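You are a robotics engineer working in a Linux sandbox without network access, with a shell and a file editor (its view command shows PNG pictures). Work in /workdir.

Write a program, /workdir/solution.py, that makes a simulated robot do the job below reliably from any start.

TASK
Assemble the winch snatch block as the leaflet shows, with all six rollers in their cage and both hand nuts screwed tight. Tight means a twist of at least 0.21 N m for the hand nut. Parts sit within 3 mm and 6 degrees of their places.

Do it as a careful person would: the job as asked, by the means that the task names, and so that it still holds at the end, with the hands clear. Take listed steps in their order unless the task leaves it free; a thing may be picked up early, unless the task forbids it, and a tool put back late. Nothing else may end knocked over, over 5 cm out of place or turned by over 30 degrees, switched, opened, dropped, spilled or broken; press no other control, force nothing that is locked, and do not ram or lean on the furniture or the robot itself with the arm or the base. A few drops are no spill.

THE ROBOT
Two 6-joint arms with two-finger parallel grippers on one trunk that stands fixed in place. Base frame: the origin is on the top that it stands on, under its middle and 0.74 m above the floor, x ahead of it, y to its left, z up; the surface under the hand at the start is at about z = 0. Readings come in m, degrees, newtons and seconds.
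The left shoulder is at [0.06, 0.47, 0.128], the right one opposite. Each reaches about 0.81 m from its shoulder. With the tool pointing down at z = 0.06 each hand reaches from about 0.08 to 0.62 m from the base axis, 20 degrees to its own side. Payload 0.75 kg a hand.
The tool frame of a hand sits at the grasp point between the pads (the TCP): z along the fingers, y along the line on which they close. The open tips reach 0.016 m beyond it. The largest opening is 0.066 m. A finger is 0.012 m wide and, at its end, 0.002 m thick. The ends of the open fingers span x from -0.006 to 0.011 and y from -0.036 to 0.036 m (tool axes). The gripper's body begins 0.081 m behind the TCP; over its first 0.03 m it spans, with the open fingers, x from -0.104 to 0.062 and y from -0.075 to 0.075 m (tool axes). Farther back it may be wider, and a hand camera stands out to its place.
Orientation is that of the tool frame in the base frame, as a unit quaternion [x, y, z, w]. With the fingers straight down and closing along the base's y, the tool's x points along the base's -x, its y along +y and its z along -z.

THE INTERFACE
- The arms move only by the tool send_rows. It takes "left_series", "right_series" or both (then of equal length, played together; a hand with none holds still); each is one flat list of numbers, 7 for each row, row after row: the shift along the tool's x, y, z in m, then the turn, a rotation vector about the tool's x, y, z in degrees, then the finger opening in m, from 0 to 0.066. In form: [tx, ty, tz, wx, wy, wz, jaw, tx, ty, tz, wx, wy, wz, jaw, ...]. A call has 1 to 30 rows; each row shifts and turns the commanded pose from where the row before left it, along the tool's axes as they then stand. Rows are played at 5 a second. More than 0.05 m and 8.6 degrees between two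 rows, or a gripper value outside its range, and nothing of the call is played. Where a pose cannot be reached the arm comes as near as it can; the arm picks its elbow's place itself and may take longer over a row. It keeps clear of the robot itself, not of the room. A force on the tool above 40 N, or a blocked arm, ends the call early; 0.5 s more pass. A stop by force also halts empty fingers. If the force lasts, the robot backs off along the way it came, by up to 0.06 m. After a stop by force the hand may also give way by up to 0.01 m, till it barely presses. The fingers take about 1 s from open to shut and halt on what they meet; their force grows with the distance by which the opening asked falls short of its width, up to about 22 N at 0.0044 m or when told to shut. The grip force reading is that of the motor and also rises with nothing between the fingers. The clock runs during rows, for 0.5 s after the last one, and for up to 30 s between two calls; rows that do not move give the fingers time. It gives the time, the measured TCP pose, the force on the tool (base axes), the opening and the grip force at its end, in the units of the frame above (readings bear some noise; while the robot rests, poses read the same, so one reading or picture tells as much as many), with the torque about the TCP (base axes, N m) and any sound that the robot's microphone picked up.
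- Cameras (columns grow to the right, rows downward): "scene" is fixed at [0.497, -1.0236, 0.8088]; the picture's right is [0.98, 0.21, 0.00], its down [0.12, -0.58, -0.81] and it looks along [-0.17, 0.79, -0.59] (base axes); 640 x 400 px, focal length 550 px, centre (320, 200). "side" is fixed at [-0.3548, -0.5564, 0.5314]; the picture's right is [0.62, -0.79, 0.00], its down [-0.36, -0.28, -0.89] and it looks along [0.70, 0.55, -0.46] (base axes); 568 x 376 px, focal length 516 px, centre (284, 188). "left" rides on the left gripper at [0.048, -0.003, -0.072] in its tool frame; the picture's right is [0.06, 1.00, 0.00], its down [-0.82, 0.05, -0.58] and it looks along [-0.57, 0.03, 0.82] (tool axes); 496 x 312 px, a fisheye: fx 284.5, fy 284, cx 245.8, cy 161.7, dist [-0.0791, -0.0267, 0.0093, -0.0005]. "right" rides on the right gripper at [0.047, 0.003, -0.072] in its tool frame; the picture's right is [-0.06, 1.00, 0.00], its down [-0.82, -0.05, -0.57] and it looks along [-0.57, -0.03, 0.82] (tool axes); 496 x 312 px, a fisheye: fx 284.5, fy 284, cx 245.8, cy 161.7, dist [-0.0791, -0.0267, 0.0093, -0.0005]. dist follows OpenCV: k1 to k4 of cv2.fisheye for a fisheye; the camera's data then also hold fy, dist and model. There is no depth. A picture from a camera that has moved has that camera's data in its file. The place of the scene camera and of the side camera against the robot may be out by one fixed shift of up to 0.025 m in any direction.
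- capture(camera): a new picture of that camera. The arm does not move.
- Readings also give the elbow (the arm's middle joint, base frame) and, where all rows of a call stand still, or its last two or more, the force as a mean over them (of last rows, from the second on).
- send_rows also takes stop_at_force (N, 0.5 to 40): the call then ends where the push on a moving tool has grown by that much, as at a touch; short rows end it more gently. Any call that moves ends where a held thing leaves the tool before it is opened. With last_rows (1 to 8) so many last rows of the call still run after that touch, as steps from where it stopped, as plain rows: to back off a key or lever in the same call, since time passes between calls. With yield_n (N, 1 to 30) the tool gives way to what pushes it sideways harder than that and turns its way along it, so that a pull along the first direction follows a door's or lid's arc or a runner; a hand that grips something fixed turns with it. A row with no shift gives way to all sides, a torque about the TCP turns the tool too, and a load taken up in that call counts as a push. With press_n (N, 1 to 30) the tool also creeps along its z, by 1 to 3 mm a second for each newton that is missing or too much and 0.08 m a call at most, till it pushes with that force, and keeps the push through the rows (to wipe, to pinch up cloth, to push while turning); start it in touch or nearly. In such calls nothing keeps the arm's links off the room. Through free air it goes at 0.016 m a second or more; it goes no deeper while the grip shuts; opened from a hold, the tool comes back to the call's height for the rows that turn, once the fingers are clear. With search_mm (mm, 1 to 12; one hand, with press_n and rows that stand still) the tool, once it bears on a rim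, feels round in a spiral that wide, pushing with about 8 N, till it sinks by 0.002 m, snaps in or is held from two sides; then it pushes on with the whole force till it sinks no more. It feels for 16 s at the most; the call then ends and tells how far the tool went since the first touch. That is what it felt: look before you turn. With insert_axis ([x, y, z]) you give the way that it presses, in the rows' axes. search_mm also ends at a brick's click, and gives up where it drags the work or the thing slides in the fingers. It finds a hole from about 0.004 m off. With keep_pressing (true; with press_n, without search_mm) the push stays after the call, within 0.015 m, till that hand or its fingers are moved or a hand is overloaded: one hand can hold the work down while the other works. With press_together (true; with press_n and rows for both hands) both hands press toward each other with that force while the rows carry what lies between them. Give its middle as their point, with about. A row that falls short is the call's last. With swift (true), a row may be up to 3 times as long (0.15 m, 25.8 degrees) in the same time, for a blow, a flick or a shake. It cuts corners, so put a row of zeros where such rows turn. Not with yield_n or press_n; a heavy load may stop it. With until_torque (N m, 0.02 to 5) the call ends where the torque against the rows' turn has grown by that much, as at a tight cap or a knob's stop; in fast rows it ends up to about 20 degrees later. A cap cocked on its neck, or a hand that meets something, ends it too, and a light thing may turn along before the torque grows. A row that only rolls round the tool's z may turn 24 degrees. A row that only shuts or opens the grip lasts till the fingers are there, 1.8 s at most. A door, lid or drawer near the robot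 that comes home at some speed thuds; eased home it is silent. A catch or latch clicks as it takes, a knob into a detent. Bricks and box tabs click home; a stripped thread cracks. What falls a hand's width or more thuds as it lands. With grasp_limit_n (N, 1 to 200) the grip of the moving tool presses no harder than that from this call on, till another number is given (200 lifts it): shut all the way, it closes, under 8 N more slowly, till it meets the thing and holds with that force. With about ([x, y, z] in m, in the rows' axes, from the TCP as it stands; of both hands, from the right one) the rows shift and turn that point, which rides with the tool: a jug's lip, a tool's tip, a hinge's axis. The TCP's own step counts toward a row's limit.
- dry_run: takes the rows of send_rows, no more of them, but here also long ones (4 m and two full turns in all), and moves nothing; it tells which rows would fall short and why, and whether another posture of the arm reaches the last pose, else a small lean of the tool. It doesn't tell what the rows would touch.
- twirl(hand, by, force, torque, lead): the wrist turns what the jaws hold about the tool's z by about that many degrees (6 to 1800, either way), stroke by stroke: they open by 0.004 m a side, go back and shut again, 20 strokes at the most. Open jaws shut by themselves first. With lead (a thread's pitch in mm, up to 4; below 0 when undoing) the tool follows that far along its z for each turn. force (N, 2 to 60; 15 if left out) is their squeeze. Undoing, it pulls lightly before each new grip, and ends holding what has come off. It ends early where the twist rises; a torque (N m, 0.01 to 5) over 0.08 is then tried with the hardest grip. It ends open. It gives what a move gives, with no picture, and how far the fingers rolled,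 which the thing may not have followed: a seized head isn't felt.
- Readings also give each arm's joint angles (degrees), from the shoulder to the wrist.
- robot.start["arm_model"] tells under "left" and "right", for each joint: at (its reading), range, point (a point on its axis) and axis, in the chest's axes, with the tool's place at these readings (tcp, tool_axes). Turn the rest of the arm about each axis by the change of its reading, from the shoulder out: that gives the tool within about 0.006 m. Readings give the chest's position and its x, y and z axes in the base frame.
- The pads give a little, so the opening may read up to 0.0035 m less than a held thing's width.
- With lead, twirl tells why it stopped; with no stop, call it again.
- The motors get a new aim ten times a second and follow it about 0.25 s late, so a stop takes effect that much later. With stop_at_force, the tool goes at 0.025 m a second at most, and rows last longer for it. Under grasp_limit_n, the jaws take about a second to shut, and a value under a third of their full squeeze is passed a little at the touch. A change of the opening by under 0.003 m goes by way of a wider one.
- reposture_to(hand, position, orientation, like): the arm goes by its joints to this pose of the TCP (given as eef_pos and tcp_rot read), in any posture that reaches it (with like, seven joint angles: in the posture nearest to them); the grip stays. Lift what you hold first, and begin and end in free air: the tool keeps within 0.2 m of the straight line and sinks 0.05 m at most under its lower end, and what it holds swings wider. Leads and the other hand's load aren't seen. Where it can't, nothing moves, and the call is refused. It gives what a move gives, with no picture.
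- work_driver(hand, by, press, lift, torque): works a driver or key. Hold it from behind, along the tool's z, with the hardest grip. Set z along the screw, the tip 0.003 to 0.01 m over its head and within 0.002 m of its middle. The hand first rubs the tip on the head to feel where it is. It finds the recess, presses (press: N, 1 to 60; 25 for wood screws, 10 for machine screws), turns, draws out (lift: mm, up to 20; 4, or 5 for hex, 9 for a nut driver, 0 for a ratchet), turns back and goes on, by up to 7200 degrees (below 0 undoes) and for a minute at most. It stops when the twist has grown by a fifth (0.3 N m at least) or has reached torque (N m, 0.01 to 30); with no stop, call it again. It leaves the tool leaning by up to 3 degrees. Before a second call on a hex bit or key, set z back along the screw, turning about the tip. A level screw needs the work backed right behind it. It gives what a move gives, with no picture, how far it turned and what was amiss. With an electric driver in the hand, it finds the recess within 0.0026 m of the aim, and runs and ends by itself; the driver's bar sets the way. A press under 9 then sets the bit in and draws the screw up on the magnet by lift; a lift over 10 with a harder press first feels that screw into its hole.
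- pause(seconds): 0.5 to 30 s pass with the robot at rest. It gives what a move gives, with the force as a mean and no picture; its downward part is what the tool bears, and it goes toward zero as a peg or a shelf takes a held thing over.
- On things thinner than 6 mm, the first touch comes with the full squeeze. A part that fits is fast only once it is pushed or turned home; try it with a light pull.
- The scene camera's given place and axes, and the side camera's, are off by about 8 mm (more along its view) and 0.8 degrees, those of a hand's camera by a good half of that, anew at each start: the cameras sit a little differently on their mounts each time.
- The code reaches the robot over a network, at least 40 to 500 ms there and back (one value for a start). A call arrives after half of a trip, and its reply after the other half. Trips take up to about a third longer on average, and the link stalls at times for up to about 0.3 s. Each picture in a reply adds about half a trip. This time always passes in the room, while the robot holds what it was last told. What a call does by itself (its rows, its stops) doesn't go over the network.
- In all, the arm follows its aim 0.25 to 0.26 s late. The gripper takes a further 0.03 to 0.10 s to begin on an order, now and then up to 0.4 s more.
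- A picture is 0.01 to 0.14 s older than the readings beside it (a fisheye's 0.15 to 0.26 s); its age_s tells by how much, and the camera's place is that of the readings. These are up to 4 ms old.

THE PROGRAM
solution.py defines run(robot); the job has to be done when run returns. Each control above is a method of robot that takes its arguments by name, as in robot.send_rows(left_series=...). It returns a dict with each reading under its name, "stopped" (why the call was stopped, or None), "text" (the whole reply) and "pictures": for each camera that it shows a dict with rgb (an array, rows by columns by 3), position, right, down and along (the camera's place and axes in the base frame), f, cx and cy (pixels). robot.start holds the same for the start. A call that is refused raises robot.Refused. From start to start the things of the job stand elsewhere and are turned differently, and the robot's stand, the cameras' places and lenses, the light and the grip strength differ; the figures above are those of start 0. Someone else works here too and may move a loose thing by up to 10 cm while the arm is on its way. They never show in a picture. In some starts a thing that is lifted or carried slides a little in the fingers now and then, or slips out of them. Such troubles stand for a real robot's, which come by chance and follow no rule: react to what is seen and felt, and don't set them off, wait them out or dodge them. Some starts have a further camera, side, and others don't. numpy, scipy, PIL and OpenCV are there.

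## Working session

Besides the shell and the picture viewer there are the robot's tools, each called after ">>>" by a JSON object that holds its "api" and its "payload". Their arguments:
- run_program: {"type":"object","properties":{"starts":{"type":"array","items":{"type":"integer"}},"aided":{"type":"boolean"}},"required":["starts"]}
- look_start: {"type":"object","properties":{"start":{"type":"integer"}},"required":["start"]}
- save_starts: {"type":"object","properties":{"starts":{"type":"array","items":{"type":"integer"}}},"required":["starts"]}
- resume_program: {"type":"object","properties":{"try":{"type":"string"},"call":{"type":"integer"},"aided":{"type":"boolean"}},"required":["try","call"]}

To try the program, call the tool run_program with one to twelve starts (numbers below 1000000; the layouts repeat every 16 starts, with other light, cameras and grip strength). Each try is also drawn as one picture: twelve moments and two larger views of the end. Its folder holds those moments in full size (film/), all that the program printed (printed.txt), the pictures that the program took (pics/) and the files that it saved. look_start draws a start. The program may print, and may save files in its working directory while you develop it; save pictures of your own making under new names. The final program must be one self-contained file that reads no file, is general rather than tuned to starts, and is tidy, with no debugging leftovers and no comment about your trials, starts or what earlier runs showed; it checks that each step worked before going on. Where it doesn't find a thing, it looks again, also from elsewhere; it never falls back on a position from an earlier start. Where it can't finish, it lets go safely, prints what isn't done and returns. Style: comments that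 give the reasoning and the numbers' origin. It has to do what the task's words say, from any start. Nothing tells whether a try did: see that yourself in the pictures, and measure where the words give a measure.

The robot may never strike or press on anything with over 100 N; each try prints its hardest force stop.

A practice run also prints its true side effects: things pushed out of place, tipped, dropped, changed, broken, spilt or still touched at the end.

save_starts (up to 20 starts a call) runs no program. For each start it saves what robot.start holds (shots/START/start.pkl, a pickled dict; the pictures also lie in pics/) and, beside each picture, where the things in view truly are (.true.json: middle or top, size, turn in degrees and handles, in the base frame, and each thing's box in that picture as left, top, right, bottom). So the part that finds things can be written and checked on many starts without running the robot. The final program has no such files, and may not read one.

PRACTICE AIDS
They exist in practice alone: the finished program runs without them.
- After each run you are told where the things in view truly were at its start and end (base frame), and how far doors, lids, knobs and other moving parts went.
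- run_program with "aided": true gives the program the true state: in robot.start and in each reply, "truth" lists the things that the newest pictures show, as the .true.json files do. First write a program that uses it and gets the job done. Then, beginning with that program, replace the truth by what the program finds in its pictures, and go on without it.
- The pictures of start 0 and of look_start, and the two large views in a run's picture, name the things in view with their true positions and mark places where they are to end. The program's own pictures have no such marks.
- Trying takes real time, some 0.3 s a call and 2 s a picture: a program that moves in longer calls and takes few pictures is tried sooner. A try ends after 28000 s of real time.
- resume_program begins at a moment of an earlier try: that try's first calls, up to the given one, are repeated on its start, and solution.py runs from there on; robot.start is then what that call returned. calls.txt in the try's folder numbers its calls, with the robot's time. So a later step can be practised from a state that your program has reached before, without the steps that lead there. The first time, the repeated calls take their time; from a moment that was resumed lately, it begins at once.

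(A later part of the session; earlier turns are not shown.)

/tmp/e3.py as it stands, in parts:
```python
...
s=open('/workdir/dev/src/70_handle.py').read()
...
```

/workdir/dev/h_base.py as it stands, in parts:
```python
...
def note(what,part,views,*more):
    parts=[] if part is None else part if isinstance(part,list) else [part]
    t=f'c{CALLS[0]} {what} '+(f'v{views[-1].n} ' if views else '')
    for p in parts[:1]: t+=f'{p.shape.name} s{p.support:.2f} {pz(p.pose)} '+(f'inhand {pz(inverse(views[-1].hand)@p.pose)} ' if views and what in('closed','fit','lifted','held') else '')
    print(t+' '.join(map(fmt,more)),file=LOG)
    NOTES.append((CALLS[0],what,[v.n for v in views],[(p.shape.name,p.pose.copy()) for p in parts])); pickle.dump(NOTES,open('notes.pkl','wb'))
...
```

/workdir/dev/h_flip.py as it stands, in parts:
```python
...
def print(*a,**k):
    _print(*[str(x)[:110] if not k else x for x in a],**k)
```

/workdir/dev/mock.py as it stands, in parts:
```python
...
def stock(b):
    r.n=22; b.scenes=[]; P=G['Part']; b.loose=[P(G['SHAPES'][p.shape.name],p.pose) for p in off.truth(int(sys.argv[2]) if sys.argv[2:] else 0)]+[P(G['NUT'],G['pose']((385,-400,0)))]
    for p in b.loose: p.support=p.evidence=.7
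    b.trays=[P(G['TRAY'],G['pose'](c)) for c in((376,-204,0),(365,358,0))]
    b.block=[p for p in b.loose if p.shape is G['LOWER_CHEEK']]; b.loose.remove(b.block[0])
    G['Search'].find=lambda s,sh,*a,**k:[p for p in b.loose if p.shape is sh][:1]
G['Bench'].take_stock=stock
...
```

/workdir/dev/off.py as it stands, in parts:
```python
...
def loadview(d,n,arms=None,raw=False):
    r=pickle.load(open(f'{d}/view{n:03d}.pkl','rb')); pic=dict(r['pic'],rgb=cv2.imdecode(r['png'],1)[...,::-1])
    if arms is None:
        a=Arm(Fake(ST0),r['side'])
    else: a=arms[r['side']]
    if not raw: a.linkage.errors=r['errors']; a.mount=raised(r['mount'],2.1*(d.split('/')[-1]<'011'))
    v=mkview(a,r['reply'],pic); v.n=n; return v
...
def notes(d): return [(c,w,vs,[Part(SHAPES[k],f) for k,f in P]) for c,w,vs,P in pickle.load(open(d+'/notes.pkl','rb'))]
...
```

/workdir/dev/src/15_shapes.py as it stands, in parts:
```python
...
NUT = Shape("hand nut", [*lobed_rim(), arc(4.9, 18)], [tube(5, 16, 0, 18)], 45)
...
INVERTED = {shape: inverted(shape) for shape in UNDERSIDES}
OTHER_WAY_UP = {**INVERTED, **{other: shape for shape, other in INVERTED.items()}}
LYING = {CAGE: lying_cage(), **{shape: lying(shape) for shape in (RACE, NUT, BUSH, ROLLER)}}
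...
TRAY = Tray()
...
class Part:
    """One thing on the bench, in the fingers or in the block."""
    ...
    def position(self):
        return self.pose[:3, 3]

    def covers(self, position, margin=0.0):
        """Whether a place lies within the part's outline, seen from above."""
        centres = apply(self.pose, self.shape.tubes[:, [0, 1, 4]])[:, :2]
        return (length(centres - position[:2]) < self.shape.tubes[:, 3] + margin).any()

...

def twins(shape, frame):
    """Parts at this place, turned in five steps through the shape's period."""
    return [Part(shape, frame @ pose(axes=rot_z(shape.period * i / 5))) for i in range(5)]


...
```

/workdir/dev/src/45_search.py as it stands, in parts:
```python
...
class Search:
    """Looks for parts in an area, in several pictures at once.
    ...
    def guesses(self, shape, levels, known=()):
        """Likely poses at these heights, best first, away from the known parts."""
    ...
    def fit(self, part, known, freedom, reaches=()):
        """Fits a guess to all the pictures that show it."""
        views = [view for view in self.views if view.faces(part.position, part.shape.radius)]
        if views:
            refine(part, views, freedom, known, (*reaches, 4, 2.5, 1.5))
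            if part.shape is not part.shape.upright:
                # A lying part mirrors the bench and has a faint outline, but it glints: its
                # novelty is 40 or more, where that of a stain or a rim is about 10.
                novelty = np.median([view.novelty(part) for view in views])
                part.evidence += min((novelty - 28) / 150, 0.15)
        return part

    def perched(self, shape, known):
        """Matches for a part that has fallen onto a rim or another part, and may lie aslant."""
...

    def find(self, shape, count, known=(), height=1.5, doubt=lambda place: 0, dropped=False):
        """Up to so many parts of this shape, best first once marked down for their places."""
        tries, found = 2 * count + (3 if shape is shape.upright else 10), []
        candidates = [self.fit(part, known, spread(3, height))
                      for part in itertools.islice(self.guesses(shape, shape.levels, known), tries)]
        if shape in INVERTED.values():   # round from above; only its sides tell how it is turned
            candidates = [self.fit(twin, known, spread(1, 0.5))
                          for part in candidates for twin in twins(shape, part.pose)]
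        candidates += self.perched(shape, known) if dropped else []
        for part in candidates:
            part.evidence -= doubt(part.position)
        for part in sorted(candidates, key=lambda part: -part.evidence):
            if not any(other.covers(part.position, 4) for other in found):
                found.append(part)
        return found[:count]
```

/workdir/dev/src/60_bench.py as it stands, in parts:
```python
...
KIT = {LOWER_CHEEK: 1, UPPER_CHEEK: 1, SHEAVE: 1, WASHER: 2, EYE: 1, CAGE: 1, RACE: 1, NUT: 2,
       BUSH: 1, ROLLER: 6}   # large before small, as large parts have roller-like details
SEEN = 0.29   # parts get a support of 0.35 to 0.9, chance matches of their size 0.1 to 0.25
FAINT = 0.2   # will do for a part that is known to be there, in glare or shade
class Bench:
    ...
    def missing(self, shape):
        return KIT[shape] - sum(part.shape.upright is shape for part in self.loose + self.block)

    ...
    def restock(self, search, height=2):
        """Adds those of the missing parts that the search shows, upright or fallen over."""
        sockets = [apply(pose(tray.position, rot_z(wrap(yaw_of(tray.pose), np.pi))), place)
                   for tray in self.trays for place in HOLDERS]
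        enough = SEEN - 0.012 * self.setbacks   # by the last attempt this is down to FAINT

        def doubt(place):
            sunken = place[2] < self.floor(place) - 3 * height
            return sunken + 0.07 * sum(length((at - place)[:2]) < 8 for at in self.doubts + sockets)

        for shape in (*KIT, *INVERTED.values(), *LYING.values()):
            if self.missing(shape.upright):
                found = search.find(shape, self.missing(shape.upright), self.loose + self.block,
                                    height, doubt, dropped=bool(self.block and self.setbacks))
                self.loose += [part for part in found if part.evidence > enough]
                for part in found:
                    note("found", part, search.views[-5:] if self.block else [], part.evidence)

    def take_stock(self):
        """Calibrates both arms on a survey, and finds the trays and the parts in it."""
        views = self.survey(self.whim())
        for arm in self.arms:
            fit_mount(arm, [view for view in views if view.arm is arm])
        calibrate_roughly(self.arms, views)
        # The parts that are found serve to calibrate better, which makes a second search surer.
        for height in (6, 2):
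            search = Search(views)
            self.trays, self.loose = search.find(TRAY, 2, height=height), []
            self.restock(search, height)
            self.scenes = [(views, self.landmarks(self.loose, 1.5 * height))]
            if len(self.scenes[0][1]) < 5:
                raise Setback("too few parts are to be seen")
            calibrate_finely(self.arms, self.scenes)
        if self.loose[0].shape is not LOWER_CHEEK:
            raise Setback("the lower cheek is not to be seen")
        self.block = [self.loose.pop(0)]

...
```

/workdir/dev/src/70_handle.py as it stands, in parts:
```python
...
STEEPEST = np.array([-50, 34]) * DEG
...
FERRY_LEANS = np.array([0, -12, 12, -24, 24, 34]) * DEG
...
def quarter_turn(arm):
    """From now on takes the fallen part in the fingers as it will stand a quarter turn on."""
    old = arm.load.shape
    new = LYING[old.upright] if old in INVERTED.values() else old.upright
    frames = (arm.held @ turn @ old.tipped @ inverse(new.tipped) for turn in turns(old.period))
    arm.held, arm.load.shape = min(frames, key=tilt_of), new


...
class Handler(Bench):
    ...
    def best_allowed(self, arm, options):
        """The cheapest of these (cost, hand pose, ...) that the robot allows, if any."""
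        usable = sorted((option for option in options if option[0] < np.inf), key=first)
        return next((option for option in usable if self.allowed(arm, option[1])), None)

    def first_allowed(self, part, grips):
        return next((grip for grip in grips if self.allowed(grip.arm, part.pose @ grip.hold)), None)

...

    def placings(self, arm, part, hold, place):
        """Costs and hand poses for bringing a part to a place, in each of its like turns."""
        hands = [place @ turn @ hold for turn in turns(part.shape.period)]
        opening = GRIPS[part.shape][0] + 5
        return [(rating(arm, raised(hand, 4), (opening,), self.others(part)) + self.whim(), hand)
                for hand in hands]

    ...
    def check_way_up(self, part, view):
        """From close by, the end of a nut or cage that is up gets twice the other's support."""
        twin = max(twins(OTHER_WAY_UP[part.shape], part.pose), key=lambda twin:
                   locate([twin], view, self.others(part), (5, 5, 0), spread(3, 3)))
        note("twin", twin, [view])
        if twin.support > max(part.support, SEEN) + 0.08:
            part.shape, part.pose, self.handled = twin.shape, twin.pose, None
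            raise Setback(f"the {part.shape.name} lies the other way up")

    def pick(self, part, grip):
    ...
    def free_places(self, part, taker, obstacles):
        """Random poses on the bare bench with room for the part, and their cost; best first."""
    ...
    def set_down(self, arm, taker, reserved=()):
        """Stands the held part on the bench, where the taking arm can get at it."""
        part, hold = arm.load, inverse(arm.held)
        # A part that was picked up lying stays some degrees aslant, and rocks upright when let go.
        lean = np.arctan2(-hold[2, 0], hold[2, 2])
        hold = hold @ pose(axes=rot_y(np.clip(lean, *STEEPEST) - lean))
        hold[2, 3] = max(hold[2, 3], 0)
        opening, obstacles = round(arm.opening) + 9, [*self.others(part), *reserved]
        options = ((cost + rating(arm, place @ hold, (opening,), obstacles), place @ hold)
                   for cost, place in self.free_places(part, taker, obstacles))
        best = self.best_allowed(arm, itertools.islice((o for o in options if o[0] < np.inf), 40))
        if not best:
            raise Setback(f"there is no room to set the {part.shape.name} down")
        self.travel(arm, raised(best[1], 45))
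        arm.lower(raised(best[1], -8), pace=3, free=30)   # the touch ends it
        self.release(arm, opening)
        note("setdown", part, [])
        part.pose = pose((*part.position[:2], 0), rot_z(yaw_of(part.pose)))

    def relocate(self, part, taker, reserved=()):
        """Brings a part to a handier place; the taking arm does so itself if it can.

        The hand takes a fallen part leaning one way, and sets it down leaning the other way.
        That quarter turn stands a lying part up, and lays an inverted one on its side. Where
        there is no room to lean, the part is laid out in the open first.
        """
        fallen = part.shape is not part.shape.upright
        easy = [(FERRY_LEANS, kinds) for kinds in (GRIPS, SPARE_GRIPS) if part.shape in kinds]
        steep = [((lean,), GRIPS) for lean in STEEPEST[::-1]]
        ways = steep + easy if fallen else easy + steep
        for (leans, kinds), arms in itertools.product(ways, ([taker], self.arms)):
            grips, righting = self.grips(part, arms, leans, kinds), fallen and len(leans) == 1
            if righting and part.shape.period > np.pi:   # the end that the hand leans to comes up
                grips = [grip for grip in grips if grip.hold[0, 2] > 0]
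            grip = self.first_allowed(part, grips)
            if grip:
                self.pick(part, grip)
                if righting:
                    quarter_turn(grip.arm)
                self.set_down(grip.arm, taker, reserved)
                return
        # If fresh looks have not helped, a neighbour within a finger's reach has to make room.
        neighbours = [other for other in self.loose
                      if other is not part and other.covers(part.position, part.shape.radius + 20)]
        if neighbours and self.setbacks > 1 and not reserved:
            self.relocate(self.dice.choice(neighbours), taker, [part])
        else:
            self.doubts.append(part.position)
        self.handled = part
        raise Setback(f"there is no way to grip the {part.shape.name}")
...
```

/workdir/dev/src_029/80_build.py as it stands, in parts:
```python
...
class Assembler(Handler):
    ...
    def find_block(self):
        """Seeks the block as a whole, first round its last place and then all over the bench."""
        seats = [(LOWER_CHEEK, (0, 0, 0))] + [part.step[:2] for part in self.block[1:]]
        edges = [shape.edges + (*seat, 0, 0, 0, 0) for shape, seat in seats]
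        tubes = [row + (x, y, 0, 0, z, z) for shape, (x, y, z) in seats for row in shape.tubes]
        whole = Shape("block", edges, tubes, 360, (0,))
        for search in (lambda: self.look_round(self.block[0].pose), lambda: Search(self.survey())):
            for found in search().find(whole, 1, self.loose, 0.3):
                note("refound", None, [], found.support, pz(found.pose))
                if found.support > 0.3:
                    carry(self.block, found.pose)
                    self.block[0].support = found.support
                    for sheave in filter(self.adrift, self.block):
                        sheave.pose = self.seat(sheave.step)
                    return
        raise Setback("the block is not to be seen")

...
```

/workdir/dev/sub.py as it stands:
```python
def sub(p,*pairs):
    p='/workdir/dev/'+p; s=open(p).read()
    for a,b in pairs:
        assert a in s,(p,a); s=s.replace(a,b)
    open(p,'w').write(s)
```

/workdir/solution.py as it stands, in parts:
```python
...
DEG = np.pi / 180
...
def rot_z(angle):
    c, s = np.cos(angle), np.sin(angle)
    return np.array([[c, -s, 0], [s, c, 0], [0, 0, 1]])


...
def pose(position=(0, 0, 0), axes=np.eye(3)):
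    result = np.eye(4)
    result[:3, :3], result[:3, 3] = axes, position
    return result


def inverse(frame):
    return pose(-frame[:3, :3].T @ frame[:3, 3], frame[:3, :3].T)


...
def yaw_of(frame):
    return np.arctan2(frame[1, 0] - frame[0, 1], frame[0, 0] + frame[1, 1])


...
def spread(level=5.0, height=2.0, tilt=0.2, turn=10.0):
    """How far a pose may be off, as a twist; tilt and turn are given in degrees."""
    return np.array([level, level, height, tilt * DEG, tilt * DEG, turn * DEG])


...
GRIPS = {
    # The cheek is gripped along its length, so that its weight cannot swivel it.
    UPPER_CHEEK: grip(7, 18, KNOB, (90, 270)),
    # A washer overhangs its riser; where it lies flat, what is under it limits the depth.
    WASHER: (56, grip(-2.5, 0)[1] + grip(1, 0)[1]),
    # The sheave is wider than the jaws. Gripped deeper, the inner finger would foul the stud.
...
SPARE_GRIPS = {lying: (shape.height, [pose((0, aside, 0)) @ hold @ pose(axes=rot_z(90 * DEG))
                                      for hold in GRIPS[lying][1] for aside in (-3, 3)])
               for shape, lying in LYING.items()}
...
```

```bash
cd /workdir && cat > /tmp/e9.py <<'E'
from sub import sub
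p='/workdir/dev/src/45_search.py'; s=open(p).read()
a=s.index('    def find(self')
new='''    def candidates(self, shape, count, known, height):
        """Fitted matches for a shape at the heights where it may rest."""
        tries = 2 * count + (10 if shape in LYING.values() else 3)
        for guess in itertools.islice(self.guesses(shape, shape.levels, known), tries):
            part = self.fit(guess, known, spread(3, height))
            yield part
            # From above, an inverted part is round, and the ends of a lying nut are much alike.
            if shape is not shape.upright and shape.upright in INVERTED:
                for twin in twins(shape, part.pose, 2 if shape in LYING.values() else 5)[1:]:
                    yield self.fit(twin, known, spread(3, height))

    def find(self, shapes, count, known=(), height=1.5, doubt=lambda place: 0, dropped=False):
        """Up to so many parts of these shapes, best first once marked down for their places."""
        matches, found = [], []
        for shape in shapes:
            matches += self.candidates(shape, count, known, height)
            matches += self.perched(shape, known) if dropped else []
        for part in matches:
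            part.evidence -= doubt(part.position)
        for part in sorted(matches, key=lambda part: -part.evidence):
            if not any(other.covers(part.position, 4) for other in found):
                found.append(part)
        return found[:count]
'''
open(p,'w').write(s[:a]+new)
sub('src/45_search.py',('            if part.shape is not part.shape.upright:\n','            if part.shape in LYING.values():\n'))
sub('src/15_shapes.py',('''def twins(shape, frame):
    """Parts at this place, turned in five steps through the shape's period."""
    return [Part(shape, frame @ pose(axes=rot_z(shape.period * i / 5))) for i in range(5)]
''','''def twins(shape, frame, count):
    """Parts at this place, turned in so many steps through the shape's period."""
    return [Part(shape, frame @ pose(axes=rot_z(shape.period * i / count))) for i in range(count)]
'''))
sub('src/60_bench.py',
('''        for shape in (*KIT, *INVERTED.values(), *LYING.values()):
            if self.missing(shape.upright):
                found = search.find(shape, self.missing(shape.upright), self.loose + self.block,
                                    height, doubt, dropped=bool(self.block and self.setbacks))
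                self.loose += [part for part in found if part.evidence > enough]
                for part in found:
                    note("found", part, search.views[-5:] if self.block else [], part.evidence)
''','''        def add(shapes, enough):
            if self.missing(shapes[0]):
                found = search.find(shapes, self.missing(shapes[0]), self.loose + self.block,
                                    height, doubt, dropped=bool(self.block and self.setbacks))
                self.loose += [part for part in found if part.evidence > enough]
                for part in found:
                    note("found", part, search.views[-5:] if self.block else [], part.evidence)

        # First comes what clearly stands upright, then the best match in any posture. By the
        # last attempt at a task, a faint one will do.
        for shape in KIT:
            add([shape], SEEN)
        for shape in KIT:
            fallen = [postures[shape] for postures in (LYING, INVERTED) if shape in postures]
            add([shape, *fallen], SEEN - 0.012 * self.setbacks)
'''),
('''        enough = SEEN - 0.012 * self.setbacks   # by the last attempt this is down to FAINT
''',''),
('search.find(TRAY, 2','search.find([TRAY], 2'))
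sub('src/80_build.py',('search().find(whole, 1','search().find([whole], 1'))
p='/workdir/dev/src/70_handle.py'; s=open(p).read()
a=s.index('        fallen = part.shape is not part.shape.upright'); b=s.index('        # If fresh looks')
new='''        ways = [functools.partial(self.grips, leans=leans, kinds=kinds) for leans, kinds in
                ((FERRY_LEANS, GRIPS), (FERRY_LEANS, SPARE_GRIPS), (STEEPEST, GRIPS))
                if part.shape in kinds]
        for way, arms in itertools.product([self.righting_grips, *ways], ([taker], self.arms)):
            grip = self.first_allowed(part, way(part, arms))
            if grip:
                self.pick(part, grip)
                if way not in ways:
                    quarter_turn(grip.arm)
                self.set_down(grip.arm, taker, reserved)
                return
'''
open(p,'w').write(s[:a]+new+s[b:])
sub('src/70_handle.py',
('twins(OTHER_WAY_UP[part.shape], part.pose)','twins(OTHER_WAY_UP[part.shape], part.pose, 5)'),
('''    def placings(self''','''    def righting_grips(self, part, arms):
        """The steep grips that serve to give a fallen part a quarter turn the right way."""
        if part.shape is part.shape.upright:
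            return []
        # The end that the hand leans to comes up, which matters where the ends differ.
        return [grip for lean in STEEPEST[::-1] for grip in self.grips(part, arms, [lean], GRIPS)
                if part.shape.period <= np.pi or grip.hold[0, 2] > 0]

    def placings(self'''),
('''                   for cost, place in self.free_places(part, taker, obstacles))
        best = self.best_allowed(arm, itertools.islice((o for o in options if o[0] < np.inf), 40))
''','''                   for cost, place in self.free_places(part, taker, obstacles))
        options = itertools.islice((option for option in options if option[0] < np.inf), 40)

        def sequel(hand):
            """What it will cost to right the part from there, if it is still fallen."""
            grips = self.righting_grips(Part(part.shape, hand @ inverse(hold)), self.arms)
            return min([40, *map(first, grips)])

        best = self.best_allowed(arm, [(cost + sequel(hand), hand) for cost, hand in options])
'''))
sub('mock.py',('if p.shape is sh][:1]','if p.shape in sh][:1]'))
E
./py /tmp/e9.py; dev/build.sh h_base.py h_asm.py; cp dev/final_029.txt solution.py
cat > /tmp/c10.py <<'E'
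from off import *
for r in(61,71,90):
    d=f'/workdir/runs/031_start{r}'; N=notes(d)
    for a,b in zip(N,N[1:]):
        if a[1]=='SPOILT' and a[3][0].shape is LYING[NUT]:
            t=a[3][0]; V=[loadview(d,n) for n in b[2]]; S=Search(V,(t.position[:2]-80,(160,160))); t0=time.time()
            p=S.find([NUT,LYING[NUT],INVERTED[NUT]],1,[],2)[0]; e=inverse(t.pose)@p.pose
            q=[S.fit(x,[],spread(3,2)) for x in twins(t.shape,t.pose,2)]
            print(r,p.shape.name,round(p.evidence,2),e[:3,3],round(yaw_of(e)/DEG),'| from truth',np.array([x.evidence for x in q]),np.array([x.support for x in q]),round(time.time()-t0))
E
./py /tmp/c10.py
```

```text
61 lying hand nut 0.51 [-0.18  0.47 -2.19] 1 | from truth [0.52 0.35] [0.48 0.27] 1
61 hand nut 0.53 [-96.2    0.75  -0.73] 67 | from truth [0.55 0.4 ] [0.52 0.33] 1
71 lying hand nut 0.34 [-1.31  5.97  4.41] -1 | from truth [0.43 0.32] [0.35 0.22] 1
71 lying hand nut 0.29 [ 1.32 -6.2  11.  ] 0 | from truth [0.47 0.39] [0.42 0.31] 1
90 lying hand nut 0.34 [-0.18  5.17  3.96] -4 | from truth [0.48 0.34] [0.43 0.25] 1
90 hand nut 0.59 [-15.05  71.89  -0.71] -179 | from truth [0.5  0.44] [0.45 0.38] 1
```

```bash
cd /workdir && ls && ls dev dev/src && wc -l dev/src/*.py solution.py
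```

```text
__pycache__
dev
mont.py
pics
py
runs
shots
solution.py
start0
v
dev:
an_ctl.py
arm_jointff.py
arm_sense_old.py
ba0.pkl
ba0.py
base0.py
build.sh
drops.py
final.py
final_023.txt
final_027.txt
final_029.txt
fing0.py
fitlag.py
fl.py
h_asm.py
h_base.py
h_ctl.py
h_drop.py
h_flip.py
h_ik.py
h_nut.py
h_pick.py
h_shove.py
h_state.py
h_steep.py
h_survey.py
kin0.py
lg.sh
lib.py
mc.py
mock.py
off.py
pics.py
plot.py
raw.py
refind.py
sb.sh
showlog.py
src
src_029
sub.py
tr.py
tru.py
var.py
vis0.py
withstate.sh

dev/src:
00_head.py
10_geom.py
15_shapes.py
20_arm.py
30_view.py
40_fit.py
45_search.py
50_plan.py
60_bench.py
70_handle.py
80_build.py
    28 dev/src/00_head.py
    70 dev/src/10_geom.py
   278 dev/src/15_shapes.py
   303 dev/src/20_arm.py
   132 dev/src/30_view.py
   221 dev/src/40_fit.py
   106 dev/src/45_search.py
    75 dev/src/50_plan.py
   156 dev/src/60_bench.py
   251 dev/src/70_handle.py
   529 dev/src/80_build.py
  2060 solution.py
  4209 total
```

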